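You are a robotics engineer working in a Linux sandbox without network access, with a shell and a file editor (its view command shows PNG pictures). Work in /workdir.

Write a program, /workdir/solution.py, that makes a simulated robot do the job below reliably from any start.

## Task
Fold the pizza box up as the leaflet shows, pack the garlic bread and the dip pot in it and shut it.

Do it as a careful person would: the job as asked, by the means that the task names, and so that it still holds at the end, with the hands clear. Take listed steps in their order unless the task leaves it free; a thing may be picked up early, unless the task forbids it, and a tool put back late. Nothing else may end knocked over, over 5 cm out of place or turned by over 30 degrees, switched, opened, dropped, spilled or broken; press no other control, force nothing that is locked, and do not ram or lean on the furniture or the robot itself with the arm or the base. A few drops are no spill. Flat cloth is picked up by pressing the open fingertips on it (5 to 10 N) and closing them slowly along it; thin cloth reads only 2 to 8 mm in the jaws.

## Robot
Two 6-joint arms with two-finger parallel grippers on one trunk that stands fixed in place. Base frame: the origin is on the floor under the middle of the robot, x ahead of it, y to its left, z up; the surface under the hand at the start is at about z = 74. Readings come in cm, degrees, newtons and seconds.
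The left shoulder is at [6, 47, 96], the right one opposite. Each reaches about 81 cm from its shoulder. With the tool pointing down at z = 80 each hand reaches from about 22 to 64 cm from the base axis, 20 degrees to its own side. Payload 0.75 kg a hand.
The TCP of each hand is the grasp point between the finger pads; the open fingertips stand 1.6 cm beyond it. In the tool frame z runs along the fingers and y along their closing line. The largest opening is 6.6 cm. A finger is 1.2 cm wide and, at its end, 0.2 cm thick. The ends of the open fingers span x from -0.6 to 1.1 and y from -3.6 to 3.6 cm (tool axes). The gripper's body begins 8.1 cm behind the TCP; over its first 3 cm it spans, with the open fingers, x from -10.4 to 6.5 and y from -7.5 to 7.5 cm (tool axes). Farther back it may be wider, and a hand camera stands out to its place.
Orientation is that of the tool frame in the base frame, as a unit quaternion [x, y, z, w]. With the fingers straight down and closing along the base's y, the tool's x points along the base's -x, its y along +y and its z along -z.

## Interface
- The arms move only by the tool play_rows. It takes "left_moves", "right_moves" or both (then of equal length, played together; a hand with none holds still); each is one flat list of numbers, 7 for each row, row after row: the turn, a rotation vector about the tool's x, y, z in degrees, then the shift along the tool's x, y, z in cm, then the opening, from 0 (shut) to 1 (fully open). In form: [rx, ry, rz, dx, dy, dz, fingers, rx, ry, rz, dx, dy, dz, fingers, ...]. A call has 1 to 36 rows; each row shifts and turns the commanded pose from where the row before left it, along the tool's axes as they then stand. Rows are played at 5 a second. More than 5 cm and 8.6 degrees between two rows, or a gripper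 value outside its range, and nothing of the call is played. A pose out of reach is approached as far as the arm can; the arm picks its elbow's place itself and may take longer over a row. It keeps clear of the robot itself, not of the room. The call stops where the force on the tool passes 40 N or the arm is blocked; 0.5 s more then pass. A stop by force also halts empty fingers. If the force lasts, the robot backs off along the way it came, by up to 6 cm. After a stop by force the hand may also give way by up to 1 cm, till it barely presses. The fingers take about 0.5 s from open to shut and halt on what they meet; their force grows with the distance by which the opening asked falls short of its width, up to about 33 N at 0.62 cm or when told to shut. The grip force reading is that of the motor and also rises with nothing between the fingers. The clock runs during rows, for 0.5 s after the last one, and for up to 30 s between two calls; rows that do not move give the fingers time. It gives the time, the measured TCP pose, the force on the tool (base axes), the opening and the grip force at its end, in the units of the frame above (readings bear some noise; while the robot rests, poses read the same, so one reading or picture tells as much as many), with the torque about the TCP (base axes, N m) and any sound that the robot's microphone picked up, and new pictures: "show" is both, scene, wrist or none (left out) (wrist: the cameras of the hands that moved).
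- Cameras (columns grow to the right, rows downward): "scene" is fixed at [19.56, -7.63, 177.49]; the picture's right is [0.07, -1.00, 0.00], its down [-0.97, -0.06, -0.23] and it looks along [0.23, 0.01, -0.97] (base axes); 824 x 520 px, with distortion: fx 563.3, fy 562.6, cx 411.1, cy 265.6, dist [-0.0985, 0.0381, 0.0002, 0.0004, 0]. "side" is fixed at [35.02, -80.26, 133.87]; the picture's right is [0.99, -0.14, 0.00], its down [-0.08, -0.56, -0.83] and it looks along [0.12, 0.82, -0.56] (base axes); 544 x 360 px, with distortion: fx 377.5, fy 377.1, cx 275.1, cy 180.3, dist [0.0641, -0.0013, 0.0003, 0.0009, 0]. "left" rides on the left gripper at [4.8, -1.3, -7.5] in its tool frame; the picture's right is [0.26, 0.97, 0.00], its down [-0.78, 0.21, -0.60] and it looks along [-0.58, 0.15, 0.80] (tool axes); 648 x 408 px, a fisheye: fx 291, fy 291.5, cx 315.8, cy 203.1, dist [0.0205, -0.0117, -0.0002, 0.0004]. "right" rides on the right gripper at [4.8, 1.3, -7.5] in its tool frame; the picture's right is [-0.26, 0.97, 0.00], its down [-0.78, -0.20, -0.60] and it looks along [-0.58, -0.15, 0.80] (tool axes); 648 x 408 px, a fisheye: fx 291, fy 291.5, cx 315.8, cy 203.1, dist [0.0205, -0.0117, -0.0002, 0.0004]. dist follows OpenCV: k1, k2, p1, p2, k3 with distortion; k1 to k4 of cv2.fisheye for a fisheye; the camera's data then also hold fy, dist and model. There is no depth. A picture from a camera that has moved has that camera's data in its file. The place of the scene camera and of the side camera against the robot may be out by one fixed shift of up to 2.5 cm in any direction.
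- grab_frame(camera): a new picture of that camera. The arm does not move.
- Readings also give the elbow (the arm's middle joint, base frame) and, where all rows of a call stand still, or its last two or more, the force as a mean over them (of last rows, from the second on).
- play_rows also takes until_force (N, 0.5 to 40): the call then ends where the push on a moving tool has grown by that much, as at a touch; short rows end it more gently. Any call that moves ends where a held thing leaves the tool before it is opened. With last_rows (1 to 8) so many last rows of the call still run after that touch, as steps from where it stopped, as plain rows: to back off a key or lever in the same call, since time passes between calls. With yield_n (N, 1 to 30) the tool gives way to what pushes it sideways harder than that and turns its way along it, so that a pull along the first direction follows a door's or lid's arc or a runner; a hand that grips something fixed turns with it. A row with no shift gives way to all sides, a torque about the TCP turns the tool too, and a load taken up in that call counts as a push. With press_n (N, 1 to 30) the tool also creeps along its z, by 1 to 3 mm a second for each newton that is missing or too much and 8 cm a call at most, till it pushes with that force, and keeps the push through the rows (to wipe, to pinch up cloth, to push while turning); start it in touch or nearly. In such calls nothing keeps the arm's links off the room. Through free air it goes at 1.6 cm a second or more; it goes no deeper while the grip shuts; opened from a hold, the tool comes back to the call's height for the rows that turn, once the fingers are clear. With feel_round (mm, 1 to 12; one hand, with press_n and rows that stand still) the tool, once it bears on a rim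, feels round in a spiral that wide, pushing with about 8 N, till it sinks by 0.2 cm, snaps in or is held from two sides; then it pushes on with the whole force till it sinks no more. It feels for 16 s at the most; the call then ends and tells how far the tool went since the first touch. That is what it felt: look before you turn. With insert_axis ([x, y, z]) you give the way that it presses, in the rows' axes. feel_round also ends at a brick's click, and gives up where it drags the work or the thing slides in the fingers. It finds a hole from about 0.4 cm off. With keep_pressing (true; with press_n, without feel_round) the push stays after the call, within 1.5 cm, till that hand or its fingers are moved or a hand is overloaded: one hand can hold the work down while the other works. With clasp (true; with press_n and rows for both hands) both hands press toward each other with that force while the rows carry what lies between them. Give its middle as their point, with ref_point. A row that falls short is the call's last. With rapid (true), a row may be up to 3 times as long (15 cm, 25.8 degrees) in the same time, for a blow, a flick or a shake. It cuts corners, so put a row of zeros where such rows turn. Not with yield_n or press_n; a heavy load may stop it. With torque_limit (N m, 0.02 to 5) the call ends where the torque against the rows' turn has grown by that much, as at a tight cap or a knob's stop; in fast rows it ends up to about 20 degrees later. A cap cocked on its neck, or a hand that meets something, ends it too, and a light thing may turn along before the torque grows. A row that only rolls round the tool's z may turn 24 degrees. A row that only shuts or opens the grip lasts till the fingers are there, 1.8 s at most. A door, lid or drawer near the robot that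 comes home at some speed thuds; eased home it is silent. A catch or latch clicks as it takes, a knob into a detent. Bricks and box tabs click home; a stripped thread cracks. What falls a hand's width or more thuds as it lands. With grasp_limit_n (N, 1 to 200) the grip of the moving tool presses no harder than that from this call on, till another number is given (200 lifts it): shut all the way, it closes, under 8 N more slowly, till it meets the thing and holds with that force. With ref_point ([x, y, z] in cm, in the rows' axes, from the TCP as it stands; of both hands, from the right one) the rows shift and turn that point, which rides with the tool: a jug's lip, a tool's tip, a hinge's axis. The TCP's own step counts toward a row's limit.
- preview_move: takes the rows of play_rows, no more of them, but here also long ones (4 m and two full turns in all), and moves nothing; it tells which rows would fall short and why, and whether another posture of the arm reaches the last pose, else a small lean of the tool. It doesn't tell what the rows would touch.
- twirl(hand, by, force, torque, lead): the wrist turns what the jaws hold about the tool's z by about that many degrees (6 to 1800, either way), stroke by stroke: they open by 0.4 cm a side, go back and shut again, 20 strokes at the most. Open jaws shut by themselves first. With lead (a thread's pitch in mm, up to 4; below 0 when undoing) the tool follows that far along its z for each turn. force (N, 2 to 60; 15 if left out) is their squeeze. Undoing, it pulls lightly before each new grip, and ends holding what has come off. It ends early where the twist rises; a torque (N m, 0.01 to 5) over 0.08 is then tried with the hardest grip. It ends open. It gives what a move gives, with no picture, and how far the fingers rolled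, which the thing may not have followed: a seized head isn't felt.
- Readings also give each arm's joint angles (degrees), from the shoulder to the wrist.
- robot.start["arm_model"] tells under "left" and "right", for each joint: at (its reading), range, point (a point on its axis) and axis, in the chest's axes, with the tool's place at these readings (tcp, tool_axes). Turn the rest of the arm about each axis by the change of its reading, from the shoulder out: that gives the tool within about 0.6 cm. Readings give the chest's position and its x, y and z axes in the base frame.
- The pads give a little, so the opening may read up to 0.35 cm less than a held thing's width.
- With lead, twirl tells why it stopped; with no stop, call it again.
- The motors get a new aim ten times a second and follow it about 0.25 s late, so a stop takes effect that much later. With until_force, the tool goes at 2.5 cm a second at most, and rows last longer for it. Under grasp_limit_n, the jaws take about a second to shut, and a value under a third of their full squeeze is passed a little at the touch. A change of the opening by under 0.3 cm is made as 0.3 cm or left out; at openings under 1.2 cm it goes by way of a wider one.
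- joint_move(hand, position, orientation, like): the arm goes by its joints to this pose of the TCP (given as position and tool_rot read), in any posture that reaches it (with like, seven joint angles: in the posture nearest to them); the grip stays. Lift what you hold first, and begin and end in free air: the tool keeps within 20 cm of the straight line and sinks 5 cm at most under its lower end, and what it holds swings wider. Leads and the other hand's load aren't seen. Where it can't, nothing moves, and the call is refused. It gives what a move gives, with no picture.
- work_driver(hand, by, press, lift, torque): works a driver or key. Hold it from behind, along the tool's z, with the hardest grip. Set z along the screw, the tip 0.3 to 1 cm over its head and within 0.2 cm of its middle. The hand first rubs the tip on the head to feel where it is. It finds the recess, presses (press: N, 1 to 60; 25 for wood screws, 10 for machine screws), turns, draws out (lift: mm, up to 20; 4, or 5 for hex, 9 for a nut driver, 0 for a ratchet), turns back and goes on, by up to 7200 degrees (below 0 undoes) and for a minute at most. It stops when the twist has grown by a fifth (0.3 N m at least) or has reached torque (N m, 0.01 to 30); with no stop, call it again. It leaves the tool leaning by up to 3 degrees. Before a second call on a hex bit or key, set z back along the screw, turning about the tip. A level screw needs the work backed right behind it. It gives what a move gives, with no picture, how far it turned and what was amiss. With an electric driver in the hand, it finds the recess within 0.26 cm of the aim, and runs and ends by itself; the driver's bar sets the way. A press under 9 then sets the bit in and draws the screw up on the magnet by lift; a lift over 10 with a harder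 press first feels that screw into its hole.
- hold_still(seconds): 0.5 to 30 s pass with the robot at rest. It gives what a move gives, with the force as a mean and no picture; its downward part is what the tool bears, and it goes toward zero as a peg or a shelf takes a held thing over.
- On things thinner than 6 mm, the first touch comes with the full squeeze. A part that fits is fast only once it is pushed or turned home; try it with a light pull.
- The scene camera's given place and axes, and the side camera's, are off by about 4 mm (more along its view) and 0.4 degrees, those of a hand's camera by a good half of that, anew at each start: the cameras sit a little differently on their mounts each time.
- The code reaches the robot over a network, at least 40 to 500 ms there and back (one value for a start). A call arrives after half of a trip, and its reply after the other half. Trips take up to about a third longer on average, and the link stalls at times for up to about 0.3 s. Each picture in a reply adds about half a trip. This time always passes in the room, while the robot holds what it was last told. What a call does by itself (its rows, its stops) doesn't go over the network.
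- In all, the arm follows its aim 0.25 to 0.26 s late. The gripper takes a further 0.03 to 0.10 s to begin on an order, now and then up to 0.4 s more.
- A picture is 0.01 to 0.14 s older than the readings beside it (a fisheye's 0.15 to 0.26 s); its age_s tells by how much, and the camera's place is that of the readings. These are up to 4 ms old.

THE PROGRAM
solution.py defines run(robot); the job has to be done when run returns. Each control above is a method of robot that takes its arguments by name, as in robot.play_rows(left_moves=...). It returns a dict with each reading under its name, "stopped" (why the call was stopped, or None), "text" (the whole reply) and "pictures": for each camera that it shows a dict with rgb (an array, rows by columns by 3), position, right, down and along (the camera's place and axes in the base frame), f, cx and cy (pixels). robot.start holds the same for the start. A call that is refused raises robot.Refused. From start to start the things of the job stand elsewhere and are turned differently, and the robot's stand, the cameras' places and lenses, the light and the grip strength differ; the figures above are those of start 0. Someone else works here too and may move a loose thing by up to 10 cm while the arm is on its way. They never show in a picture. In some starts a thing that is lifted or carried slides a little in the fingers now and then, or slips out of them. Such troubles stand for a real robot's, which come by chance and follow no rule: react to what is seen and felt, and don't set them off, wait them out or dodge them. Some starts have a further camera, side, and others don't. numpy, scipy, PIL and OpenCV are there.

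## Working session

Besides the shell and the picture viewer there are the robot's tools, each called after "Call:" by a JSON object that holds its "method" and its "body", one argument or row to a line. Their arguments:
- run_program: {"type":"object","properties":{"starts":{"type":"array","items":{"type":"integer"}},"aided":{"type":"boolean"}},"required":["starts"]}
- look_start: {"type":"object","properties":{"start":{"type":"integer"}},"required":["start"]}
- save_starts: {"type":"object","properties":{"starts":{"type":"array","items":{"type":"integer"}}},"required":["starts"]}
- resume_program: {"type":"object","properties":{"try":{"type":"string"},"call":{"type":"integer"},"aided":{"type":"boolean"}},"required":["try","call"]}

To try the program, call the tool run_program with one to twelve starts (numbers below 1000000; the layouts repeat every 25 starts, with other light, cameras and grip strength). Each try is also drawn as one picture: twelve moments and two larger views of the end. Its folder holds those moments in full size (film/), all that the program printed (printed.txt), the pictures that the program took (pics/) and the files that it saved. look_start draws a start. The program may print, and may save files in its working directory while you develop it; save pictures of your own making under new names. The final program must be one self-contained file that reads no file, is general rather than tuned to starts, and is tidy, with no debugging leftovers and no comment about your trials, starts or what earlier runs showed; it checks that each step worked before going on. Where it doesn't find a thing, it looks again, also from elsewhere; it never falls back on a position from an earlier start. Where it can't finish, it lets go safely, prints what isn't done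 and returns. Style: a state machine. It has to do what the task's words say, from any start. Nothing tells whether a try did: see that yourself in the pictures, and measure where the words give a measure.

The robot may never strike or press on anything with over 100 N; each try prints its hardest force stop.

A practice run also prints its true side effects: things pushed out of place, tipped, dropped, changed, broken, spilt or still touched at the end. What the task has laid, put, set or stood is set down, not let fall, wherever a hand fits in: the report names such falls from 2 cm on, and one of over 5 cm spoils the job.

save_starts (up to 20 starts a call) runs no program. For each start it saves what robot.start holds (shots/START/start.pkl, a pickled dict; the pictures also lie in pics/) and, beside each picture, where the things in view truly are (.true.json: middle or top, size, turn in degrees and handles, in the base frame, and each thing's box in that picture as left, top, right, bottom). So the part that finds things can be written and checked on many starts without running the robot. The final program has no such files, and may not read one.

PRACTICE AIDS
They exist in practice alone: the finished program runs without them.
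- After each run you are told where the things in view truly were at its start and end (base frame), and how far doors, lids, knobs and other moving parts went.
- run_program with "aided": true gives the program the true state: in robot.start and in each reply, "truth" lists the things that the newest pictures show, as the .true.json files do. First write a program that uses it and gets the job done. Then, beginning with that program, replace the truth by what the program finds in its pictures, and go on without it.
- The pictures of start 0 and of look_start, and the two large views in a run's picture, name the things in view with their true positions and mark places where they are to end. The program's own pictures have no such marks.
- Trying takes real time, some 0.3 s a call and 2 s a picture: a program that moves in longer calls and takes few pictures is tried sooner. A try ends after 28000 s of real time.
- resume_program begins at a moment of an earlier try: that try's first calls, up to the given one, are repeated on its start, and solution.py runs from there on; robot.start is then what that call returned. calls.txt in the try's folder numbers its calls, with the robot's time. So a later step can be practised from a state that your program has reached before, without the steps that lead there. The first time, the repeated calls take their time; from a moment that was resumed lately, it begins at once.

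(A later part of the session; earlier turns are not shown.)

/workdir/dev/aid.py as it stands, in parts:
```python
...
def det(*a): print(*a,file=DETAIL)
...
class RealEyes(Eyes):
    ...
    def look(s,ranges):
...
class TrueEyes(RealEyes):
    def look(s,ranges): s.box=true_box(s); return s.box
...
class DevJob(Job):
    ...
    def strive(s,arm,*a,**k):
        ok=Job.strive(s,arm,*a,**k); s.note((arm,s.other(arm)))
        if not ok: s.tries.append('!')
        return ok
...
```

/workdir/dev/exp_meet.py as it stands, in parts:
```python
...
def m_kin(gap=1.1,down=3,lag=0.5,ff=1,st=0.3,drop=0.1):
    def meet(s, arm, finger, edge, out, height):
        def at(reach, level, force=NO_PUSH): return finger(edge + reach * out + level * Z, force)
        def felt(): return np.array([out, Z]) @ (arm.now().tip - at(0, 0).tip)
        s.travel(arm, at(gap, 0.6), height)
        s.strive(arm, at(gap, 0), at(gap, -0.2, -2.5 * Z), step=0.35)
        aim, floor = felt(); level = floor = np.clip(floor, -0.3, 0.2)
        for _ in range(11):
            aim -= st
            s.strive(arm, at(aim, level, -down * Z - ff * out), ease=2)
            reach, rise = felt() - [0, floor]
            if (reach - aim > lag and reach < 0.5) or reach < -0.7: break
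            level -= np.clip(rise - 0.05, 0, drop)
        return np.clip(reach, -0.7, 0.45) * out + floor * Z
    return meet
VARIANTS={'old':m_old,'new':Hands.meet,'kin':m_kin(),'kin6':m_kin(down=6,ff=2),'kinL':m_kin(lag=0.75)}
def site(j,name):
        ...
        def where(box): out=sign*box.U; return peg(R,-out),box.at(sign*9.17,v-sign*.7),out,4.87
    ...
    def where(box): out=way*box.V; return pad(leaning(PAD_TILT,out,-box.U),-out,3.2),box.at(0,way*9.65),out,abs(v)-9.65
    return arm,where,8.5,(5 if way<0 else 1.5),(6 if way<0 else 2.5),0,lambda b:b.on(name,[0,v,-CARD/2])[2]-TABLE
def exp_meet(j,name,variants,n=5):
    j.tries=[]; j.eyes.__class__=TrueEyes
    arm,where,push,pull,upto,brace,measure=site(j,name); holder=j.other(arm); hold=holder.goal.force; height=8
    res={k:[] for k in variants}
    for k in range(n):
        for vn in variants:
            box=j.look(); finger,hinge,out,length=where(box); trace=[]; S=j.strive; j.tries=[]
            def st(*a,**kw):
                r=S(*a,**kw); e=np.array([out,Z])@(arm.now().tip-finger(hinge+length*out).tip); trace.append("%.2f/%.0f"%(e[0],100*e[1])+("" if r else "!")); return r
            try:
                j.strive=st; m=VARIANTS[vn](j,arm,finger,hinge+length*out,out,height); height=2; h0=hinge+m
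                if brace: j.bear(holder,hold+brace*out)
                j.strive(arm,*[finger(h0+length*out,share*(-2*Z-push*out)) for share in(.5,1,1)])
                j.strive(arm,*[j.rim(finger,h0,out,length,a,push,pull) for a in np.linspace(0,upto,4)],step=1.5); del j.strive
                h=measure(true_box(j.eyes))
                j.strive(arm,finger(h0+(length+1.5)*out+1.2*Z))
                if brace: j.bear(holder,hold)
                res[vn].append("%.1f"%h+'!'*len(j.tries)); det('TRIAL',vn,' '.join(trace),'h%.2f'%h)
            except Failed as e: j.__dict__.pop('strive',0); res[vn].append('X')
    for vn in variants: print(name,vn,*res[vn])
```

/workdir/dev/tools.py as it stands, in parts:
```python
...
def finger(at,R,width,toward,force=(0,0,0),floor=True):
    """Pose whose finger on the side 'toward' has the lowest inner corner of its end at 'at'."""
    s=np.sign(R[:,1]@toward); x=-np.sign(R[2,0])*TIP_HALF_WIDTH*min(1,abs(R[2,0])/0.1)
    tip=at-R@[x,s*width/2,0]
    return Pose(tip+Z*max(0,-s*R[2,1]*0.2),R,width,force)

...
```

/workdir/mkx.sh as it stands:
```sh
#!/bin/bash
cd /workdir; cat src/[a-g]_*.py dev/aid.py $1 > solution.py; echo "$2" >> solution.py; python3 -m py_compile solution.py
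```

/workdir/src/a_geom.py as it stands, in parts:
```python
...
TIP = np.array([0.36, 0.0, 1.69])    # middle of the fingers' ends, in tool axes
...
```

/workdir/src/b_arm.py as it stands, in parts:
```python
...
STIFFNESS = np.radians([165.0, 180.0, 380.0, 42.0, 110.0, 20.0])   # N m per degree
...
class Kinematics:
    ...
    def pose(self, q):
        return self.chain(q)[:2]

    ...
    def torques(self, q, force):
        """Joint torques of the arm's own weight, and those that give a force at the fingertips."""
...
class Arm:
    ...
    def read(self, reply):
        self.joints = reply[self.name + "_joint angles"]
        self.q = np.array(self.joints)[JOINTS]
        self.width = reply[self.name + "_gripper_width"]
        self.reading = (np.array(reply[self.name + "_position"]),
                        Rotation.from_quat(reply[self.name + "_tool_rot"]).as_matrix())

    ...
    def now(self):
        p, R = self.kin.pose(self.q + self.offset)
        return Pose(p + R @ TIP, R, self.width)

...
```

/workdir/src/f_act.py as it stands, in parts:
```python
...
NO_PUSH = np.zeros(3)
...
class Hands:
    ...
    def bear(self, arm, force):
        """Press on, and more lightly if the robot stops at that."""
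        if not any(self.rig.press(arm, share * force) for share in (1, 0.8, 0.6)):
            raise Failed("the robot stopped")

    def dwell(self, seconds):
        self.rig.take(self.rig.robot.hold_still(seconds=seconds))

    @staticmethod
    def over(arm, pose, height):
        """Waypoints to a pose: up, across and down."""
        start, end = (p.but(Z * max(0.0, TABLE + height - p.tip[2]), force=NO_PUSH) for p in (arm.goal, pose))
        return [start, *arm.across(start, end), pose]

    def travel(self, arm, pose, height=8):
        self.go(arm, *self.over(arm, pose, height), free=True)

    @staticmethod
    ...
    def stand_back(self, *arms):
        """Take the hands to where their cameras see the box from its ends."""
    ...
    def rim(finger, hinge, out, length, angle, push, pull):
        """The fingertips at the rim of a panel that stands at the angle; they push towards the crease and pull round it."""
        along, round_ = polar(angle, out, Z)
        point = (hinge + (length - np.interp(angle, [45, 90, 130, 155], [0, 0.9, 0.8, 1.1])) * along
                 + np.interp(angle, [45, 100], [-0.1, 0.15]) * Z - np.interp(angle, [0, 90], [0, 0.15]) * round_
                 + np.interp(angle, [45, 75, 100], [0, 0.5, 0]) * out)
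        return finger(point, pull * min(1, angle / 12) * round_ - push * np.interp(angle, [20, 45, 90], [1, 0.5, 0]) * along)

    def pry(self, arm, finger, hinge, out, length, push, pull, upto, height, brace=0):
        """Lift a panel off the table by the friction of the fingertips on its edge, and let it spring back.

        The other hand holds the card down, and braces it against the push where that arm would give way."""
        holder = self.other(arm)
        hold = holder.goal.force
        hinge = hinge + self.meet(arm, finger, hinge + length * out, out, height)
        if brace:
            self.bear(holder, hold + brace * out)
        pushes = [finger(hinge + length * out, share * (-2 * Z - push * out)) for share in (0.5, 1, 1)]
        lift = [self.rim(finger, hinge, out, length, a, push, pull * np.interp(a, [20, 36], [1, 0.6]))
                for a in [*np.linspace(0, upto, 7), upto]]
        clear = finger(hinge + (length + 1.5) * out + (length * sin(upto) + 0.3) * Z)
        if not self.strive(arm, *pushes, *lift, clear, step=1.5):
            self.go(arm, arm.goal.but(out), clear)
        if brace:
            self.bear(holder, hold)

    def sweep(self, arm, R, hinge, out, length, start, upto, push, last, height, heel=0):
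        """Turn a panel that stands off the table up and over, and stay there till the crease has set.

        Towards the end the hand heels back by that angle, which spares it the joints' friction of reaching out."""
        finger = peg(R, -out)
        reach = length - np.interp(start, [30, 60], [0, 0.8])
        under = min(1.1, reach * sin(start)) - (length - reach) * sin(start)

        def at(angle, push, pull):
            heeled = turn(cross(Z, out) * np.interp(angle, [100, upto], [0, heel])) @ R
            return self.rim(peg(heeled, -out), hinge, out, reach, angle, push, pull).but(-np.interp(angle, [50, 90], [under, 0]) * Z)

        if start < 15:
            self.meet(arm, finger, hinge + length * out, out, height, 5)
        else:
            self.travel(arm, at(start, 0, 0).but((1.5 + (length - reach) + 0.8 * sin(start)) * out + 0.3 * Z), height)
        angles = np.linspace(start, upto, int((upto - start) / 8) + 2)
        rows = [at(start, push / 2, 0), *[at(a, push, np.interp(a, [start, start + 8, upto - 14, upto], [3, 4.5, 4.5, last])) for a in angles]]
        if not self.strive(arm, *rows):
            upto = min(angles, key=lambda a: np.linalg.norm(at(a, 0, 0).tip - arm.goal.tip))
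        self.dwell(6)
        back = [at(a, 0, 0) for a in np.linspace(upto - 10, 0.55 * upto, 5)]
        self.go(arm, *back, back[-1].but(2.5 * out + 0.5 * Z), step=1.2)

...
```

Call:
{"method": "resume_program", "body": {
  "try": "runs/122_start5",
  "call": 75,
  "aided": true
}}

```text
start 5: the program ran to its end; ended at 415 s after 268 calls; force stops 15, the hardest at 40 N; side effects: pizza box is still touched; picture: runs/123_start5/film.png
truly, at the start (base frame, cm): pizza box middle [42.5, -5.0, 74.1], turned 6.0 degrees; garlic bread middle [26.4, 41.8, 75.2], turned -103.0 degrees; pizza box inside top [42.5, -4.9, 74.3], turned 6.0 degrees; dip pot middle [34.5, -33.7, 75.1], turned 76.0 degrees; pizza box left front ear middle [32.3, -18.4, 74.1], turned to -0.0 degrees (shut 90.0, open 0.0); pizza box left side middle [31.0, -6.2, 74.1], turned to 0.0 degrees (shut 90.0, open 0.0); pizza box left back ear middle [29.8, 5.8, 74.1], turned to 0.0 degrees (shut 90.0, open 0.0); pizza box left lid wing middle [29.5, 17.8, 74.1], turned to 0.0 degrees (shut 90.0, open 0.0); pizza box back wall middle [41.3, 7.0, 74.1], turned to -0.0 degrees (shut 90.0, open 0.0); pizza box front wall middle [43.8, -17.1, 74.1], turned to -0.0 degrees (shut 90.0, open 0.0); pizza box lid middle [40.1, 18.6, 74.1], turned to 0.0 degrees (shut 90.0, open 0.0); pizza box wall top middle [44.1, -19.9, 74.1], turned to -0.0 degrees (shut 90.0, open 0.0); pizza box inner wall middle [44.4, -22.6, 74.1], turned to 0.0 degrees (shut 90.0, open 0.0); pizza box right lid wing middle [50.6, 20.0, 74.1], turned to 0.0 degrees (shut 90.0, open 0.0); pizza box right back ear middle [52.8, 8.2, 74.1], turned to 0.0 degrees (shut 90.0, open 0.0); pizza box lid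 flap middle [39.0, 29.7, 74.1], turned to 0.0 degrees (shut 90.0, open 0.0)
truly, at the end (base frame, cm): pizza box middle [37.7, -8.1, 74.1], turned -18.0 degrees; garlic bread middle [56.4, 48.9, 75.2], turned 0.0 degrees; pizza box inside top [37.7, -8.0, 74.3], turned -18.0 degrees; dip pot middle [56.9, -48.9, 75.1], turned 45.0 degrees; pizza box left side middle [26.6, -4.5, 74.2], turned to 0.0 degrees (shut 90.0, open 0.0); pizza box left back ear middle [30.4, 7.0, 74.2], turned to 0.2 degrees (shut 90.0, open 0.0); pizza box back wall middle [41.4, 3.4, 74.1], turned to 0.0 degrees (shut 90.0, open 0.0); pizza box right side middle [48.7, -11.7, 74.2], turned to 0.0 degrees (shut 90.0, open 0.0); pizza box right back ear middle [52.4, -0.3, 74.2], turned to 0.0 degrees (shut 90.0, open 0.0); pizza box front wall middle [33.9, -19.6, 74.2], turned to 0.0 degrees (shut 90.0, open 0.0); pizza box left front ear middle [22.8, -16.1, 74.2], turned to 0.1 degrees (shut 90.0, open 0.0); pizza box wall top middle [33.0, -22.3, 74.2], turned to -0.0 degrees (shut 90.0, open 0.0); pizza box right front ear middle [44.9, -23.4, 74.2], turned to 0.0 degrees (shut 90.0, open 0.0); pizza box inner wall middle [32.1, -24.9, 74.2], turned to -0.0 degrees (shut 90.0, open 0.0); pizza box left lid wing middle [35.1, 18.0, 74.2], turned to 0.1 degrees (shut 90.0, open 0.0); pizza box lid middle [45.1, 14.4, 74.1], turned to -0.0 degrees (shut 90.0, open 0.0)
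truly, parts that move: pizza box left front ear turns from 90 (shut) to 0 (open) degrees: -0 at the start, -0 to 0.1 on the way, 0.1 at the end; pizza box left side turns from 90 (shut) to 0 (open) degrees: 0 at the start, 0 to 13.7 on the way, 0 at the end; pizza box left back ear turns from 90 (shut) to 0 (open) degrees: 0 at the start, 0 to 0.2 on the way, 0.2 at the end; pizza box left lid wing turns from 90 (shut) to 0 (open) degrees: 0 at the start, 0 to 0.1 on the way, 0.1 at the end; pizza box back wall turns from 90 (shut) to 0 (open) degrees: -0 at the start, -0 to -0 on the way, 0 at the end; pizza box front wall turns from 90 (shut) to 0 (open) degrees: -0 at the start, -0 to -0 on the way, 0 at the end; pizza box lid turns from 90 (shut) to 0 (open) degrees: 0 at the start, 0 to 0 on the way, -0 at the end; pizza box wall top turns from 90 (shut) to 0 (open) degrees: -0 at the start, -0 to -0 on the way, -0 at the end
near old 0.9 0.9 0.8 1.0
near new 0.6 0.6 0.6 0.0
near kin 1.0 1.1 0.9 1.1!
near kin6 1.1!!! 0.9!!! 0.9!!!! 1.0!!!!
near kinL 0.9 0.9 1.1 1.2
```

```bash
cd /workdir && grep TRIAL runs/123_start5/detail.txt | cut -c1-200
```

```text
TRIAL old 1.00/6 0.18/10 0.17/9 0.06/95 h0.88
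TRIAL new 1.24/5 0.22/28 0.18/12 0.22/6 0.13/70 h0.62
TRIAL kin 0.97/5 1.03/10 0.94/14 0.82/8 0.65/7 0.41/10 0.32/6 0.21/110 h1.05
TRIAL kin6 0.90/11 0.90/6 0.90/6 0.92/4 0.88/16! 0.57/10! 0.26/16! 0.31/7 0.18/109 h1.05
TRIAL kinL 1.15/3 1.11/9 1.09/6 1.05/7 0.83/10 0.50/13 0.40/5 0.31/102 h0.94
TRIAL old 0.91/3 0.41/5 0.21/16 0.14/100 h0.88
TRIAL new 1.30/5 0.43/14 0.25/7 0.25/7 0.20/11 0.15/74 h0.63
TRIAL kin 1.02/7 1.07/5 1.05/7 0.98/9 0.67/11 0.39/15 0.23/12 0.11/115 h1.07
TRIAL kin6 1.01/12 1.05/8 0.98/9 1.08/9! 0.67/16! 0.48/14! 0.35/16 0.27/102 h0.88
TRIAL kinL 1.14/8 0.66/29 0.64/12 0.62/10 0.48/7 0.30/11 0.27/7 0.22/8 0.10/104 h0.94
TRIAL old 0.69/11 0.26/8 0.29/7 0.17/81 h0.76
TRIAL new 1.30/4 0.44/14 0.27/9 0.28/4 0.26/6 0.14/70 h0.58
TRIAL kin 1.11/4 1.08/8 1.11/8 0.94/7 0.66/10 0.46/4 0.43/9 0.27/105 h0.93
TRIAL kin6 1.12/9 1.09/3 1.04/11 1.15/10! 0.88/16! 0.68/12! 0.27/9! 0.24/6 0.14/98 h0.85
TRIAL kinL 0.98/8 0.93/11 0.89/13 0.76/10 0.59/9 0.32/11 0.24/10 0.08/115 h1.08
TRIAL old 0.81/7 0.21/11 0.22/6 0.11/106 h0.96
TRIAL new 1.35/3 0.49/14 -0.38/29 -0.98/36 -3.13/74 -3.65/241 h0.00
TRIAL kin 1.19/3 0.85/25 0.64/12 0.67/12 0.69/10! 0.45/15 0.26/8 0.11/118 h1.06
TRIAL kin6 1.19/9 1.13/7 1.08/12 1.14/8 1.14/9! 0.94/10! 0.65/19! 0.37/9! 0.34/8 0.24/106 h0.95
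TRIAL kinL 0.98/14 1.07/10 1.09/6 0.89/14 0.55/15 0.35/5 0.29/13 0.06/123 h1.16
```

```bash
cd /workdir && python3 - <<'EOF'
s=open('dev/exp_meet.py').read()
s=s.replace("VARIANTS={","""def give(arm,force):
    p,R=arm.kin.pose(arm.q); P,S=arm.kin.pose(arm.q+arm.kin.torques(arm.q,force)[1]/STIFFNESS); return P+S@TIP-p-R@TIP
def m_hyb(gap=1.0,push=6,comp=0.5,touch=0.1):
    def meet(s, arm, finger, edge, out, height):
        def at(reach, level, force=NO_PUSH): return finger(edge + reach * out + level * Z, force)
        def felt(): return np.array([out, Z]) @ (arm.now().tip - at(0, 0).tip)
        s.travel(arm, at(gap, 0.6), height)
        s.strive(arm, at(gap, 0), at(gap, -touch, -2.5 * Z), step=0.35)
        floor = np.clip(felt()[1], -0.3, 0.2)
        s.strive(arm, at(gap-.2, floor, -3 * Z), at(0.4, floor, -3 * Z - out), at(0, floor, -3 * Z - 2 * out), step=0.35)
        reach=felt()[0]; level=floor-comp*max(0,give(arm,-push*out)[2])
        for _ in range(5):
            before=reach
            s.strive(arm, at(min(reach,.3)-.15, level, -3 * Z - push * out), ease=2)
            reach = felt()[0]
            if (before - reach < 0.15 and reach<.5) or reach < -0.8: break
        return np.clip(reach, -0.8, 0.45) * out + floor * Z
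    return meet
VARIANTS={'h0':m_hyb(comp=0),'h5':m_hyb(),'h10':m_hyb(comp=1),""")
s=s.replace("box=j.look(); finger,hinge,out,length=where(box);","box=j.look(); finger,hinge,out,length=where(box); bias=biases[k%len(biases)]; hinge=hinge+bias*out;")
s=s.replace("def exp_meet(j,name,variants,n=5):","def exp_meet(j,name,variants,n=5,biases=(0,)):")
s=s.replace("finger(hinge+length*out).tip); trace","finger(hinge+(length-bias)*out).tip); trace")
s=s.replace("det('TRIAL',vn,","det('TRIAL',name,vn,bias,")
s=s.replace("hold=holder.goal.force; height=8","hold=holder.goal.force; height=8; print(name,'give',give(arm,-6*where(j.box)[2]))")
s=s.replace("""    for vn in variants: print(name,vn,*res[vn])""","""    for vn in variants: print(name,vn,*res[vn])
    j.stand_back()""")
open('dev/exp_meet.py','w').write(s)
EOF
./mkx.sh dev/exp_meet.py 'def run(robot):
    j=load(robot,"122_start7","hook"); exp_meet(j,"inner",["old","h0","h5","h10","kin"],6,(0,.6,-.3))'
```

```text
(no output)
```

Call:
{"method": "resume_program", "body": {
  "try": "runs/122_start7",
  "call": 388,
  "aided": true
}}

```text
start 7: the program ran to its end; ended at 858 s after 246 calls; force stops 2, the hardest at 40 N; side effects: none; picture: runs/124_start7/film.png
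truly, at the start (base frame, cm): pizza box middle [50.1, -0.7, 74.1], turned -10.0 degrees; garlic bread middle [36.9, 37.7, 75.2], turned -162.0 degrees; pizza box inside top [50.2, -0.6, 74.3], turned -10.0 degrees; dip pot middle [56.1, -30.3, 75.1], turned -161.0 degrees; pizza box left back ear middle [40.9, 13.2, 74.1], turned to 0.0 degrees (shut 90.0, open 0.0); pizza box left front ear middle [36.5, -10.7, 74.1], turned to -0.0 degrees (shut 90.0, open 0.0); pizza box left lid wing middle [44.0, 24.8, 74.1], turned to 0.0 degrees (shut 90.0, open 0.0); pizza box inner wall middle [46.9, -18.1, 74.1], turned to 0.0 degrees (shut 90.0, open 0.0); pizza box wall top middle [47.4, -15.4, 74.1], turned to -0.0 degrees (shut 90.0, open 0.0); pizza box front wall middle [47.9, -12.7, 74.1], turned to -0.0 degrees (shut 90.0, open 0.0); pizza box back wall middle [52.3, 11.2, 74.1], turned to -0.0 degrees (shut 90.0, open 0.0); pizza box lid middle [54.4, 22.6, 74.1], turned to 0.0 degrees (shut 90.0, open 0.0); pizza box left side middle [38.7, 1.4, 74.1], turned to 0.0 degrees (shut 90.0, open 0.0); pizza box right front ear middle [59.3, -14.9, 74.1], turned to -0.0 degrees (shut 90.0, open 0.0); pizza box lid flap middle [56.4, 33.6, 74.1], turned to 0.0 degrees (shut 90.0, open 0.0); pizza box right lid wing middle [64.9, 21.0, 74.1], turned to 0.0 degrees (shut 90.0, open 0.0)
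truly, at the end (base frame, cm): pizza box middle [35.8, 2.6, 74.2], turned 0.0 degrees; garlic bread middle [57.4, 49.0, 75.2], turned 180.0 degrees; pizza box inside top [35.8, 2.8, 74.3], turned 0.0 degrees; dip pot middle [57.1, -49.1, 75.1], turned 168.0 degrees; pizza box left lid wing middle [25.3, 26.7, 74.2], turned to 0.1 degrees (shut 90.0, open 0.0); pizza box lid middle [36.0, 26.3, 74.1], turned to 0.0 degrees (shut 90.0, open 0.0); pizza box inner wall middle [35.7, -15.0, 74.2], turned to 1.1 degrees (shut 90.0, open 0.0); pizza box lid flap middle [36.0, 37.5, 74.2], turned to 0.0 degrees (shut 90.0, open 0.0); pizza box left back ear middle [29.3, 12.1, 76.8], turned to 87.4 degrees (shut 90.0, open 0.0); pizza box wall top middle [35.7, -12.3, 74.2], turned to 0.9 degrees (shut 90.0, open 0.0); pizza box left front ear middle [29.3, -7.0, 76.8], turned to 84.0 degrees (shut 90.0, open 0.0); pizza box back wall middle [35.9, 14.7, 74.2], turned to -0.0 degrees (shut 90.0, open 0.0); pizza box front wall middle [35.7, -9.5, 74.2], turned to 0.0 degrees (shut 90.0, open 0.0); pizza box right lid wing middle [46.6, 26.6, 74.2], turned to 0.1 degrees (shut 90.0, open 0.0); pizza box right back ear middle [42.3, 11.9, 76.6], turned to 89.7 degrees (shut 90.0, open 0.0); pizza box right front ear middle [42.0, -7.1, 76.7], turned to 82.4 degrees (shut 90.0, open 0.0)
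truly, parts that move: pizza box left back ear turns from 90 (shut) to 0 (open) degrees: 0 at the start, -26.9 to 149 on the way, 87.4 at the end; pizza box left front ear turns from 90 (shut) to 0 (open) degrees: -0 at the start, -27.9 to 146 on the way, 84 at the end; pizza box left lid wing turns from 90 (shut) to 0 (open) degrees: 0 at the start, 0 to 0.1 on the way, 0.1 at the end; pizza box inner wall turns from 90 (shut) to 0 (open) degrees: 0 at the start, 0 to 3.4 on the way, 1.1 at the end; pizza box wall top turns from 90 (shut) to 0 (open) degrees: -0 at the start, -0 to 3.9 on the way, 0.9 at the end; pizza box front wall turns from 90 (shut) to 0 (open) degrees: -0 at the start, -0.2 to 5.5 on the way, 0 at the end; pizza box back wall turns from 90 (shut) to 0 (open) degrees: -0 at the start, -0.1 to 1.4 on the way, -0 at the end; pizza box lid turns from 90 (shut) to 0 (open) degrees: 0 at the start, 0 to 0.3 on the way, 0 at the end
inner give [-0.1  0.6  0.2]
inner old 1.1 0.2 1.4 1.3 1.4 1.4
inner h0 1.4 0.9 1.2 1.1 1.1 1.4
inner h5 1.3 0.3 1.5 1.3 0.4 1.3
inner h10 1.3 0.3 1.4 1.6 0.4 1.1
inner kin 1.4 0.3 1.4 1.4 0.3 1.5
```

```bash
cd /workdir; grep TRIAL runs/124_start7/detail.txt | cut -c13-150 | sort -s -k1,1
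```

```text
h0 0 0.65/-6 0.25/-10 -0.11/-5 -0.20/-3 -0.16/-3 -0.32/117 h1.36
h0 0.6 1.52/-11 0.98/-6 0.14/5 -0.14/-5 -0.17/-3 -0.18/-7 -0.28/80 h0.90
h0 -0.3 0.68/-10 0.32/-10 -0.15/-5 -0.13/-5 -0.13/-5 -0.28/109 h1.24
h0 0 0.90/-11 0.83/-11 -0.09/-8 -0.12/-8 -0.20/-7 -0.21/84 h1.08
h0 0.6 1.44/-13 1.09/-11 0.31/-2 -0.04/-10 -0.10/-9 -0.18/-7 -0.22/105 h1.10
h0 -0.3 0.62/-10 0.40/-10 -0.15/-4 -0.13/-8 -0.22/-3 -0.28/109 h1.37
h10 0 0.76/-4 0.30/-7 0.20/-8 -0.04/-0 -0.26/113 h1.32
h10 0.6 1.50/-10 1.01/-12 0.92/-7 0.20/14 -0.30/162 h0.26
h10 -0.3 0.45/-6 0.07/-9 -0.06/-4 -0.10/-6 -0.27/120 h1.37
h10 0 0.93/-7 0.53/-7 0.24/-6 0.14/-12 -0.15/7 -0.28/133 h1.61
h10 0.6 1.56/-5 1.18/-11 0.92/-9 0.96/-9 0.18/31 -0.27/174 h0.36
h10 -0.3 0.70/-8 0.46/-10 0.10/-4 -0.07/-6 -0.17/-5 -0.13/-6 -0.26/81 h1.11
h5 0 0.84/-9 0.22/-12 -0.10/-7 -0.15/-3 -0.13/-6 -0.29/114 h1.35
h5 0.6 1.68/-14 0.96/-13 0.84/-12 0.19/16 -0.43/164 h0.26
h5 -0.3 0.60/-5 0.13/-13 -0.03/-8 -0.04/-8 -0.15/4 -0.30/126 h1.49
h5 0 1.22/-14 0.76/-10 0.44/-5 0.30/-10 -0.11/-8 -0.21/100 h1.28
h5 0.6 1.43/-8 1.32/-14 1.08/-6 0.92/-10 0.84/-10 0.11/13 -0.27/164 h0.36
h5 -0.3 0.67/-9 0.38/-10 0.10/-9 -0.12/-6 -0.14/-6 -0.15/7 -0.23/109 h1.32
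kin 0 0.90/-6 0.89/-10 0.81/-9 0.43/-9 0.07/-6 -0.16/-7 -0.18/-10 -0.18/-7 -0.29/116 h1.38
kin 0.6 1.43/-5 1.46/-7 1.26/-9 1.09/-10 0.18/16 -0.07/149 h0.26
kin -0.3 0.85/-10 0.77/-10 0.76/-10 0.55/-8 0.20/-11 -0.04/-8 -0.16/-6 -0.29/122 h1.44
kin 0 1.18/-13 1.24/-15 1.18/-9 0.97/-10 0.67/-7 0.33/-11 -0.16/12 -0.20/122 h1.44
kin 0.6 1.53/-12 1.55/-12 1.47/-7 1.27/-9 1.00/-14 0.02/38 -0.04/159 h0.34
kin -0.3 0.60/-7 0.63/-8 0.57/-6 0.34/-10 0.01/-8 -0.23/-2 -0.33/122 h1.48
old 0 1.11/-11 -0.15/-8 -0.20/-4 -0.28/100 h1.08
old 0.6 1.38/-12 0.52/-12 -0.06/18 -0.59/166 h0.23
old -0.3 0.40/-7 -0.12/-10 -0.22/-1 -0.21/101 h1.35
old 0 0.57/-4 -0.03/-9 -0.17/-5 -0.22/107 h1.30
old 0.6 1.37/-10 0.27/-6 -0.11/-5 -0.22/123 h1.42
old -0.3 0.42/-8 -0.16/-6 -0.25/-1 -0.26/95 h1.39
```

```bash
cd /workdir && python3 - <<'EOF'
s=open('dev/exp_meet.py').read()
s=s.replace("def m_hyb(gap=1.0,push=6,comp=0.5,touch=0.1):","def m_hyb(gap=1.0,push=6,comp=0.5,touch=0.1,down=3):")
a=s.index("def m_hyb"); b=s.index("VARIANTS={")
s=s[:a]+s[a:b].replace("-3 * Z","-down * Z")+s[b:]
s=s.replace("VARIANTS={","VARIANTS={'h0l':m_hyb(comp=0,down=1.5),'h0s':m_hyb(comp=0,push=4.5),")
open('dev/exp_meet.py','w').write(s)
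EOF
./mkx.sh dev/exp_meet.py 'def run(robot):
    j=load(robot,"122_start3","sides"); exp_meet(j,"near",["old","h0","h0l","h0s"],6,(0,.6,-.3))'
```

```text
(no output)
```

Call:
{"method": "resume_program", "body": {
  "try": "runs/122_start3",
  "call": 83,
  "aided": true
}}

```text
start 3: the program ran to its end; ended at 405 s after 261 calls; force stops 1, the hardest at 40 N; side effects: none; picture: runs/125_start3/film.png
truly, at the start (base frame, cm): pizza box middle [41.4, -5.5, 74.1], turned 18.0 degrees; garlic bread middle [49.4, 32.9, 75.2], turned -74.0 degrees; pizza box inside top [41.3, -5.3, 74.3], turned 18.0 degrees; dip pot middle [39.4, -34.3, 75.1], turned -29.0 degrees; pizza box left front ear middle [34.1, -20.7, 74.1], turned to -0.0 degrees (shut 90.0, open 0.0); pizza box front wall middle [45.1, -17.0, 74.1], turned to -0.0 degrees (shut 90.0, open 0.0); pizza box wall top middle [45.9, -19.7, 74.1], turned to -0.0 degrees (shut 90.0, open 0.0); pizza box inner wall middle [46.8, -22.3, 74.1], turned to 0.0 degrees (shut 90.0, open 0.0); pizza box left side middle [30.3, -9.0, 74.1], turned to 0.0 degrees (shut 90.0, open 0.0); pizza box back wall middle [37.7, 6.1, 74.1], turned to -0.0 degrees (shut 90.0, open 0.0); pizza box lid middle [34.1, 17.1, 74.1], turned to 0.0 degrees (shut 90.0, open 0.0); pizza box left lid wing middle [23.9, 14.2, 74.1], turned to 0.0 degrees (shut 90.0, open 0.0); pizza box left back ear middle [26.6, 2.5, 74.1], turned to 0.0 degrees (shut 90.0, open 0.0); pizza box right front ear middle [56.2, -13.6, 74.1], turned to -0.0 degrees (shut 90.0, open 0.0); pizza box right lid wing middle [44.1, 20.7, 74.1], turned to 0.0 degrees (shut 90.0, open 0.0); pizza box right back ear middle [48.7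, 9.6, 74.1], turned to 0.0 degrees (shut 90.0, open 0.0)
truly, at the end (base frame, cm): pizza box middle [39.2, -9.8, 74.2], turned -18.0 degrees; garlic bread middle [56.9, 49.3, 75.2], turned 0.0 degrees; pizza box inside top [39.3, -9.6, 74.3], turned -18.0 degrees; dip pot middle [57.4, -48.7, 75.1], turned -59.0 degrees; pizza box inner wall middle [33.9, -26.6, 74.2], turned to -0.0 degrees (shut 90.0, open 0.0); pizza box left front ear middle [24.5, -17.9, 74.2], turned to 0.1 degrees (shut 90.0, open 0.0); pizza box wall top middle [34.7, -24.0, 74.2], turned to -0.0 degrees (shut 90.0, open 0.0); pizza box front wall middle [35.6, -21.3, 74.2], turned to 0.0 degrees (shut 90.0, open 0.0); pizza box left lid wing middle [36.4, 16.4, 74.2], turned to 0.1 degrees (shut 90.0, open 0.0); pizza box left side middle [28.2, -6.3, 74.2], turned to 0.0 degrees (shut 90.0, open 0.0); pizza box right front ear middle [46.6, -25.0, 74.2], turned to 0.0 degrees (shut 90.0, open 0.0); pizza box lid flap middle [49.8, 23.4, 74.2], turned to 0.0 degrees (shut 90.0, open 0.0); pizza box left back ear middle [31.9, 5.2, 74.2], turned to 0.2 degrees (shut 90.0, open 0.0); pizza box lid middle [46.5, 12.8, 74.2], turned to -0.0 degrees (shut 90.0, open 0.0); pizza box right side middle [50.3, -13.3, 74.2], turned to 0.0 degrees (shut 90.0, open 0.0); pizza box back wall middle [42.9, 1.8, 74.2], turned to 0.0 degrees (shut 90.0, open 0.0)
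truly, parts that move: pizza box left front ear turns from 90 (shut) to 0 (open) degrees: -0 at the start, -0 to 0.1 on the way, 0.1 at the end; pizza box front wall turns from 90 (shut) to 0 (open) degrees: -0 at the start, -0 to -0 on the way, 0 at the end; pizza box wall top turns from 90 (shut) to 0 (open) degrees: -0 at the start, -0 to -0 on the way, -0 at the end; pizza box inner wall turns from 90 (shut) to 0 (open) degrees: 0 at the start, 0 to 0 on the way, -0 at the end; pizza box left side turns from 90 (shut) to 0 (open) degrees: 0 at the start, 0 to 13.1 on the way, 0 at the end; pizza box back wall turns from 90 (shut) to 0 (open) degrees: -0 at the start, -0 to -0 on the way, 0 at the end; pizza box lid turns from 90 (shut) to 0 (open) degrees: 0 at the start, 0 to 0 on the way, -0 at the end; pizza box left lid wing turns from 90 (shut) to 0 (open) degrees: 0 at the start, 0 to 0.1 on the way, 0.1 at the end
near give [ 0.5 -0.1  0.3]
near old 1.0 1.1 0.0 1.1 1.1 0.0
near h0 0.9 1.1 -0.0 1.0 1.0 0.0
near h0l 1.0 1.1 1.0 1.1 1.1 1.1!
near h0s 1.0 1.0 0.9 1.0 1.0 0.0
```

```bash
cd /workdir; grep TRIAL $(ls -d runs/*_start3 | sort -V | tail -1)/detail.txt | cut -c12-150 | sort -s -k1,1
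```

```text
h0 0 0.89/-1 0.70/-3 0.58/1 0.60/-3 0.56/-3 0.57/-7 0.55/1 0.53/-3 0.43/83 h0.87
h0 0.6 1.55/-3 1.14/-9 0.72/2 0.72/2 0.70/2 0.50/104 h1.06
h0 -0.3 0.30/16 -0.02/28 -0.86/23 -1.62/26 -3.27/55 -3.91/306 h-0.00
h0 0 0.99/-8 0.79/-8 0.76/-7 0.62/2 0.62/2 0.68/-3 0.64/-2 0.65/-1 0.48/101 h1.01
h0 0.6 1.36/-2 1.01/-7 0.66/-4 0.68/-1 0.60/5 0.51/102 h1.01
h0 -0.3 0.52/25 -0.11/27 -1.21/40 -3.51/91 -4.22/324 h0.00
h0l 0 0.87/-2 0.70/0 0.57/2 0.69/-2 0.66/-2 0.62/-2 0.62/-2 0.56/-0 0.46/98 h1.01
h0l 0.6 1.62/-7 0.99/-3 0.67/-1 0.68/-1 0.73/-5 0.48/108 h1.09
h0l -0.3 0.87/-2 0.67/1 0.38/3 0.39/4 0.39/4 0.35/4 0.38/9 0.33/-1 0.25/104 h1.02
h0l 0 1.02/-5 0.68/-4 0.63/2 0.61/-3 0.64/-3 0.63/2 0.63/2 0.54/-4 0.43/109 h1.11
h0l 0.6 1.44/-5 0.86/-3 0.61/-2 0.63/1 0.68/-1 0.48/109 h1.10
h0l -0.3 0.70/-7 0.63/3! 0.43/5 0.42/-2 0.37/-3 0.32/2 0.32/1 0.31/7 0.10/115 h1.10
h0s 0 0.76/-4 0.77/-5 0.73/-7 0.70/-6 0.67/-5 0.66/-1 0.62/-1 0.64/-3 0.53/94 h1.01
h0s 0.6 1.63/-4 1.23/-5 0.65/0 0.72/-5 0.62/2 0.49/103 h1.03
h0s -0.3 0.79/-4 0.64/-0 0.63/-8 0.50/2 0.55/-2 0.52/-2 0.48/-2 0.47/2 0.35/93 h0.93
h0s 0 1.02/-4 0.75/-10 0.70/-5 0.66/-5 0.73/-5 0.70/-5 0.66/4 0.67/-3 0.53/98 h1.04
h0s 0.6 1.46/-2 1.03/-5 0.64/-3 0.65/-2 0.64/-1 0.54/101 h0.99
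h0s -0.3 0.37/23 -0.07/19 -0.55/24 -1.23/22 -3.41/77 -4.11/323 h0.00
old 0 1.16/-4 0.60/-1 0.58/-6 0.43/91 h0.96
old 0.6 1.31/-2 0.71/-5 0.70/-2 0.52/111 h1.10
old -0.3 0.36/17 -0.65/28 -3.02/105 -3.53/315 h0.00
old 0 0.64/-6 0.69/-7 0.60/-4 0.46/104 h1.10
old 0.6 1.33/-1 0.66/-5 0.66/-2 0.46/107 h1.07
old -0.3 0.19/17 -0.64/28 -2.92/112 -3.66/340 h0.00
```

```bash
cd /workdir && python3 - <<'EOF'
s=open('dev/exp_meet.py').read()
s=s.replace("if (before - reach < 0.15 and reach<.5) or reach < -0.8: break\n        return np.clip(reach, -0.8, 0.45)","if (before - reach < 0.12 and reach<.75 and _) or reach < -0.8: break\n        return np.clip(reach, -0.8, 0.6)")
s=s.replace("VARIANTS={","VARIANTS={'d3':m_hyb(1.3,comp=0,down=3),'d15':m_hyb(1.3,comp=0,down=1.5),'d0':m_hyb(1.3,comp=0,down=0.3),")
open('dev/exp_meet.py','w').write(s)
EOF
./mkx.sh dev/exp_meet.py 'def run(robot):
    j=load(robot,"122_start7","back_wall"); exp_meet(j,"flap",["old","d3","d15","d0"],6,(0,.5,-.4))'
```

```text
(no output)
```

Call:
{"method": "resume_program", "body": {
  "try": "runs/122_start7",
  "call": 603,
  "aided": true
}}

```text
start 7: the program ran to its end; ended at 1063 s after 198 calls; force stops 4, the hardest at 40 N; side effects: none; picture: runs/126_start7/film.png
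truly, at the start (base frame, cm): pizza box middle [50.1, -0.7, 74.1], turned -10.0 degrees; garlic bread middle [36.9, 37.7, 75.2], turned -162.0 degrees; pizza box inside top [50.2, -0.6, 74.3], turned -10.0 degrees; dip pot middle [56.1, -30.3, 75.1], turned -161.0 degrees; pizza box left back ear middle [40.9, 13.2, 74.1], turned to 0.0 degrees (shut 90.0, open 0.0); pizza box left front ear middle [36.5, -10.7, 74.1], turned to -0.0 degrees (shut 90.0, open 0.0); pizza box left lid wing middle [44.0, 24.8, 74.1], turned to 0.0 degrees (shut 90.0, open 0.0); pizza box inner wall middle [46.9, -18.1, 74.1], turned to 0.0 degrees (shut 90.0, open 0.0); pizza box wall top middle [47.4, -15.4, 74.1], turned to -0.0 degrees (shut 90.0, open 0.0); pizza box front wall middle [47.9, -12.7, 74.1], turned to -0.0 degrees (shut 90.0, open 0.0); pizza box back wall middle [52.3, 11.2, 74.1], turned to -0.0 degrees (shut 90.0, open 0.0); pizza box lid middle [54.4, 22.6, 74.1], turned to 0.0 degrees (shut 90.0, open 0.0); pizza box left side middle [38.7, 1.4, 74.1], turned to 0.0 degrees (shut 90.0, open 0.0); pizza box right front ear middle [59.3, -14.9, 74.1], turned to -0.0 degrees (shut 90.0, open 0.0); pizza box lid flap middle [56.4, 33.6, 74.1], turned to 0.0 degrees (shut 90.0, open 0.0); pizza box right lid wing middle [64.9, 21.0, 74.1], turned to 0.0 degrees (shut 90.0, open 0.0)
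truly, at the end (base frame, cm): pizza box middle [35.8, 3.1, 74.1], turned 0.0 degrees; garlic bread middle [57.4, 49.0, 75.2], turned 180.0 degrees; pizza box inside top [35.8, 3.3, 74.3], turned 0.0 degrees; dip pot middle [57.1, -49.1, 75.1], turned 168.0 degrees; pizza box left lid wing middle [25.2, 27.2, 74.2], turned to 0.1 degrees (shut 90.0, open 0.0); pizza box lid middle [35.8, 26.8, 74.2], turned to 0.0 degrees (shut 90.0, open 0.0); pizza box lid flap middle [35.8, 38.0, 74.2], turned to -0.0 degrees (shut 90.0, open 0.0); pizza box left back ear middle [29.3, 12.6, 76.7], turned to 87.3 degrees (shut 90.0, open 0.0); pizza box back wall middle [35.8, 15.2, 74.1], turned to -0.0 degrees (shut 90.0, open 0.0); pizza box left front ear middle [29.5, -6.2, 76.7], turned to 89.6 degrees (shut 90.0, open 0.0); pizza box wall top middle [35.8, -6.2, 79.1], turned to 81.8 degrees (shut 90.0, open 0.0); pizza box front wall middle [35.8, -6.6, 76.6], turned to 89.5 degrees (shut 90.0, open 0.0); pizza box inner wall middle [35.8, -5.9, 76.7], turned to 97.3 degrees (shut 90.0, open 0.0); pizza box right lid wing middle [46.4, 27.2, 74.2], turned to 0.1 degrees (shut 90.0, open 0.0); pizza box right back ear middle [42.2, 12.5, 76.6], turned to 89.6 degrees (shut 90.0, open 0.0); pizza box right front ear middle [42.0, -6.2, 76.6], turned to 89.6 degrees (shut 90.0, open 0.0)
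truly, parts that move: pizza box left back ear turns from 90 (shut) to 0 (open) degrees: 0 at the start, 0 to 87.5 on the way, 87.3 at the end; pizza box left front ear turns from 90 (shut) to 0 (open) degrees: -0 at the start, -0 to 99.4 on the way, 89.6 at the end; pizza box left lid wing turns from 90 (shut) to 0 (open) degrees: 0 at the start, 0 to 0.1 on the way, 0.1 at the end; pizza box inner wall turns from 90 (shut) to 0 (open) degrees: 0 at the start, -1.4 to 108.3 on the way, 97.3 at the end; pizza box wall top turns from 90 (shut) to 0 (open) degrees: -0 at the start, -0 to 117.7 on the way, 81.8 at the end; pizza box front wall turns from 90 (shut) to 0 (open) degrees: -0 at the start, -0 to 91.1 on the way, 89.5 at the end; pizza box back wall turns from 90 (shut) to 0 (open) degrees: -0 at the start, -0.2 to 1.2 on the way, -0 at the end; pizza box lid turns from 90 (shut) to 0 (open) degrees: 0 at the start, -0.1 to 2 on the way, 0 at the end
flap give [-0.1 -0.6  0.2]
flap old 0.0 -0.0 1.0 0.0 0.0 1.2
flap d3 1.2 0.0 1.2 1.1 1.1 1.2
flap d15 1.3 0.0 1.3 0.0 0.0 1.3
flap d0 -0.0 0.0 0.0 0.0 0.0 1.1
```

```bash
cd /workdir; grep TRIAL $(ls -d runs/*_start7 | sort -V | tail -1)/detail.txt | cut -c12-150 | sort -s -k1,1
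```

```text
d0 0 1.43/-1 0.17/42 -0.22/54 -0.62/58 -1.04/60 -1.24/60 -1.43/151 h-0.01
d0 0.5 1.90/-4 0.60/24 0.25/24 -0.08/26 -0.40/35 -0.67/35 -0.84/138 h0.00
d0 -0.4 1.20/-1 -0.39/31 -0.54/35 -0.72/31 -0.79/29 -0.78/27 -1.37/143 h0.00
d0 0 1.46/-4 0.18/30 -0.26/38 -0.62/38 -0.98/38 -1.26/44 -1.32/149 h0.01
d0 0.5 2.13/0 0.72/15 0.42/17 0.07/31 -0.23/30 -0.39/30 -0.66/36 -0.74/131 h0.00
d0 -0.4 1.09/1 -0.16/12 -0.20/8 -0.20/3 -0.20/3 -0.30/110 h1.10
d15 0 1.64/-1 0.04/1 -0.12/4 -0.18/4 -0.18/-1 -0.29/134 h1.32
d15 0.5 2.07/-3 0.52/23 0.07/27 -0.29/34 -0.71/34 -0.88/34 -1.01/136 h0.00
d15 -0.4 1.05/-2 -0.12/-2 -0.12/-1 -0.12/-1 -0.16/0 -0.31/130 h1.27
d15 0 1.60/3 0.17/15 -0.11/24 -0.46/32 -0.86/40 -1.31/45 -1.36/152 h0.01
d15 0.5 2.03/-0 0.74/25 0.58/26 0.34/26 0.03/26 -0.14/26 -0.40/34 -0.81/39 -0.89/136 h0.00
d15 -0.4 1.18/-0 -0.15/-2 -0.18/2 -0.18/2 -0.21/3 -0.31/130 h1.26
d3 0 1.42/-3 0.21/-2 0.15/-1 0.13/2 0.06/4 -0.22/126 h1.24
d3 0.5 2.04/-2 0.63/26 0.27/28 -0.11/31 -0.33/37 -0.65/37 -0.82/137 h0.00
d3 -0.4 1.27/-1 -0.17/1 -0.22/2 -0.26/3 -0.22/4 -0.30/118 h1.17
d3 0 1.50/-2 0.08/16 -0.09/19 -0.18/26 -0.22/28 -0.31/142 h1.13
d3 0.5 2.07/-5 0.66/19 0.36/19 0.05/26 -0.12/27 -0.19/28 -0.25/28 -0.27/140 h1.13
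d3 -0.4 1.10/-3 -0.11/2 -0.16/-1 -0.16/-1 -0.18/-0 -0.28/120 h1.18
old 0 0.91/-1 -0.26/29 -0.83/41 -0.87/159 h0.00
old 0.5 1.54/-1 0.34/16 -0.09/26 -0.22/144 h-0.01
old -0.4 0.56/-1 -0.23/17 -0.27/22 -0.34/125 h1.00
old 0 1.00/-3 -0.11/23 -0.53/33 -0.74/128 h0.00
old 0.5 1.52/-6 1.33/1 0.54/25 0.33/146 h0.01
old -0.4 0.74/-3 -0.20/7 -0.21/7 -0.28/127 h1.17
```

```bash
cd /workdir && python3 - <<'EOF'
s=open('src/f_act.py').read()
a=s.index("    def meet("); b=s.index("    @staticmethod\n    def rim(")
new='''    def meet(self, arm, finger, edge, out, height):
        """Feel along the table for a panel's edge. Returns how far from the expected place the fingertips stop.

        Fingers that rise off the table start again lower; fingers that come down on the card, farther out."""
        def at(reach, level, force=NO_PUSH):
            return finger(edge + reach * out + level * Z, force)

        def felt():
            return np.array([out, Z]) @ (arm.now().tip - at(0, 0).tip)

        gap, sink, floor = 1.3, 0, 0
        for attempt in range(4):
            self.travel(arm, at(gap, 0.6), 1 if attempt else height)
            self.strive(arm, at(gap, 0), at(gap, -0.1, -2.5 * Z), step=0.35)
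            floor = np.clip(felt()[1], -0.3, 0.2)
            self.strive(arm, at(gap - 0.2, floor - sink, -2.5 * Z), at(0, floor - sink, -2.5 * Z - 2 * out), step=0.35)
            reach, rise = felt() - [0, floor]
            for push in range(5):
                if rise > 0.17 or reach < -0.9:
                    break
                before = reach
                self.strive(arm, at(min(reach, 0.3) - 0.15, floor - sink, -2.5 * Z - 6 * out), ease=2)
                reach, rise = felt() - [0, floor]
                if push == 4 or (push and before - reach < 0.12 and reach < 0.75 and rise < 0.17):
                    return min(reach, 0.6) * out + floor * Z
            gap, sink = (gap, sink + 0.12) if rise > 0.17 else (gap + 0.4, sink)
        return floor * Z

'''
s=s[:a]+new+s[b:]
s=s.replace("self.meet(arm, finger, hinge + length * out, out, height, 5)","self.meet(arm, finger, hinge + length * out, out, height)")
open('src/f_act.py','w').write(s)
EOF
./mkx.sh dev/exp_meet.py 'def run(robot):
    j=load(robot,"122_start7","back_wall"); exp_meet(j,"flap",["new"],15,(0,.5,-.4))'
```

```text
(no output)
```

Call:
{"method": "resume_program", "body": {
  "try": "runs/122_start7",
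  "call": 603,
  "aided": true
}}

```text
start 7: the program ran to its end; ended at 1029 s after 170 calls; force stops 3, the hardest at 42 N; side effects: none; picture: runs/127_start7/film.png
truly, at the start (base frame, cm): pizza box middle [50.1, -0.7, 74.1], turned -10.0 degrees; garlic bread middle [36.9, 37.7, 75.2], turned -162.0 degrees; pizza box inside top [50.2, -0.6, 74.3], turned -10.0 degrees; dip pot middle [56.1, -30.3, 75.1], turned -161.0 degrees; pizza box left back ear middle [40.9, 13.2, 74.1], turned to 0.0 degrees (shut 90.0, open 0.0); pizza box left front ear middle [36.5, -10.7, 74.1], turned to -0.0 degrees (shut 90.0, open 0.0); pizza box left lid wing middle [44.0, 24.8, 74.1], turned to 0.0 degrees (shut 90.0, open 0.0); pizza box inner wall middle [46.9, -18.1, 74.1], turned to 0.0 degrees (shut 90.0, open 0.0); pizza box wall top middle [47.4, -15.4, 74.1], turned to -0.0 degrees (shut 90.0, open 0.0); pizza box front wall middle [47.9, -12.7, 74.1], turned to -0.0 degrees (shut 90.0, open 0.0); pizza box back wall middle [52.3, 11.2, 74.1], turned to -0.0 degrees (shut 90.0, open 0.0); pizza box lid middle [54.4, 22.6, 74.1], turned to 0.0 degrees (shut 90.0, open 0.0); pizza box left side middle [38.7, 1.4, 74.1], turned to 0.0 degrees (shut 90.0, open 0.0); pizza box right front ear middle [59.3, -14.9, 74.1], turned to -0.0 degrees (shut 90.0, open 0.0); pizza box lid flap middle [56.4, 33.6, 74.1], turned to 0.0 degrees (shut 90.0, open 0.0); pizza box right lid wing middle [64.9, 21.0, 74.1], turned to 0.0 degrees (shut 90.0, open 0.0)
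truly, at the end (base frame, cm): pizza box middle [35.8, 3.2, 74.1], turned 0.0 degrees; garlic bread middle [57.4, 49.0, 75.2], turned 180.0 degrees; pizza box inside top [35.8, 3.4, 74.3], turned 0.0 degrees; dip pot middle [57.1, -49.1, 75.1], turned 168.0 degrees; pizza box left lid wing middle [25.0, 27.2, 74.2], turned to 0.1 degrees (shut 90.0, open 0.0); pizza box lid middle [35.6, 26.9, 74.2], turned to -0.0 degrees (shut 90.0, open 0.0); pizza box lid flap middle [35.6, 38.1, 74.2], turned to -0.0 degrees (shut 90.0, open 0.0); pizza box left back ear middle [29.3, 12.6, 76.7], turned to 87.3 degrees (shut 90.0, open 0.0); pizza box back wall middle [35.7, 15.3, 74.2], turned to 0.0 degrees (shut 90.0, open 0.0); pizza box wall top middle [35.8, -6.2, 79.1], turned to 81.8 degrees (shut 90.0, open 0.0); pizza box front wall middle [35.8, -6.5, 76.6], turned to 89.5 degrees (shut 90.0, open 0.0); pizza box right lid wing middle [46.3, 27.3, 74.2], turned to 0.1 degrees (shut 90.0, open 0.0); pizza box inner wall middle [35.8, -5.8, 76.7], turned to 97.3 degrees (shut 90.0, open 0.0); pizza box right back ear middle [42.1, 12.6, 76.6], turned to 89.6 degrees (shut 90.0, open 0.0); pizza box left side middle [26.6, 3.1, 76.6], turned to 88.8 degrees (shut 90.0, open 0.0); pizza box right side middle [44.9, 3.2, 76.6], turned to 90.4 degrees (shut 90.0, open 0.0)
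truly, parts that move: pizza box left back ear turns from 90 (shut) to 0 (open) degrees: 0 at the start, 0 to 87.4 on the way, 87.3 at the end; pizza box left front ear turns from 90 (shut) to 0 (open) degrees: -0 at the start, -0 to -0 on the way, -0 at the end; pizza box left lid wing turns from 90 (shut) to 0 (open) degrees: 0 at the start, 0 to 0.1 on the way, 0.1 at the end; pizza box inner wall turns from 90 (shut) to 0 (open) degrees: 0 at the start, 0 to 97.4 on the way, 97.3 at the end; pizza box wall top turns from 90 (shut) to 0 (open) degrees: -0 at the start, -0 to 81.8 on the way, 81.8 at the end; pizza box front wall turns from 90 (shut) to 0 (open) degrees: -0 at the start, -0 to 89.5 on the way, 89.5 at the end; pizza box back wall turns from 90 (shut) to 0 (open) degrees: -0 at the start, -0 to 1.3 on the way, 0 at the end; pizza box lid turns from 90 (shut) to 0 (open) degrees: 0 at the start, 0 to 2 on the way, -0 at the end
flap give [-0.1 -0.6  0.2]
flap new 1.4 0.0!! 1.2 0.0 0.7 1.0 0.0 0.8 0.9 0.0 0.8 1.1 0.0 0.0! 1.3
```

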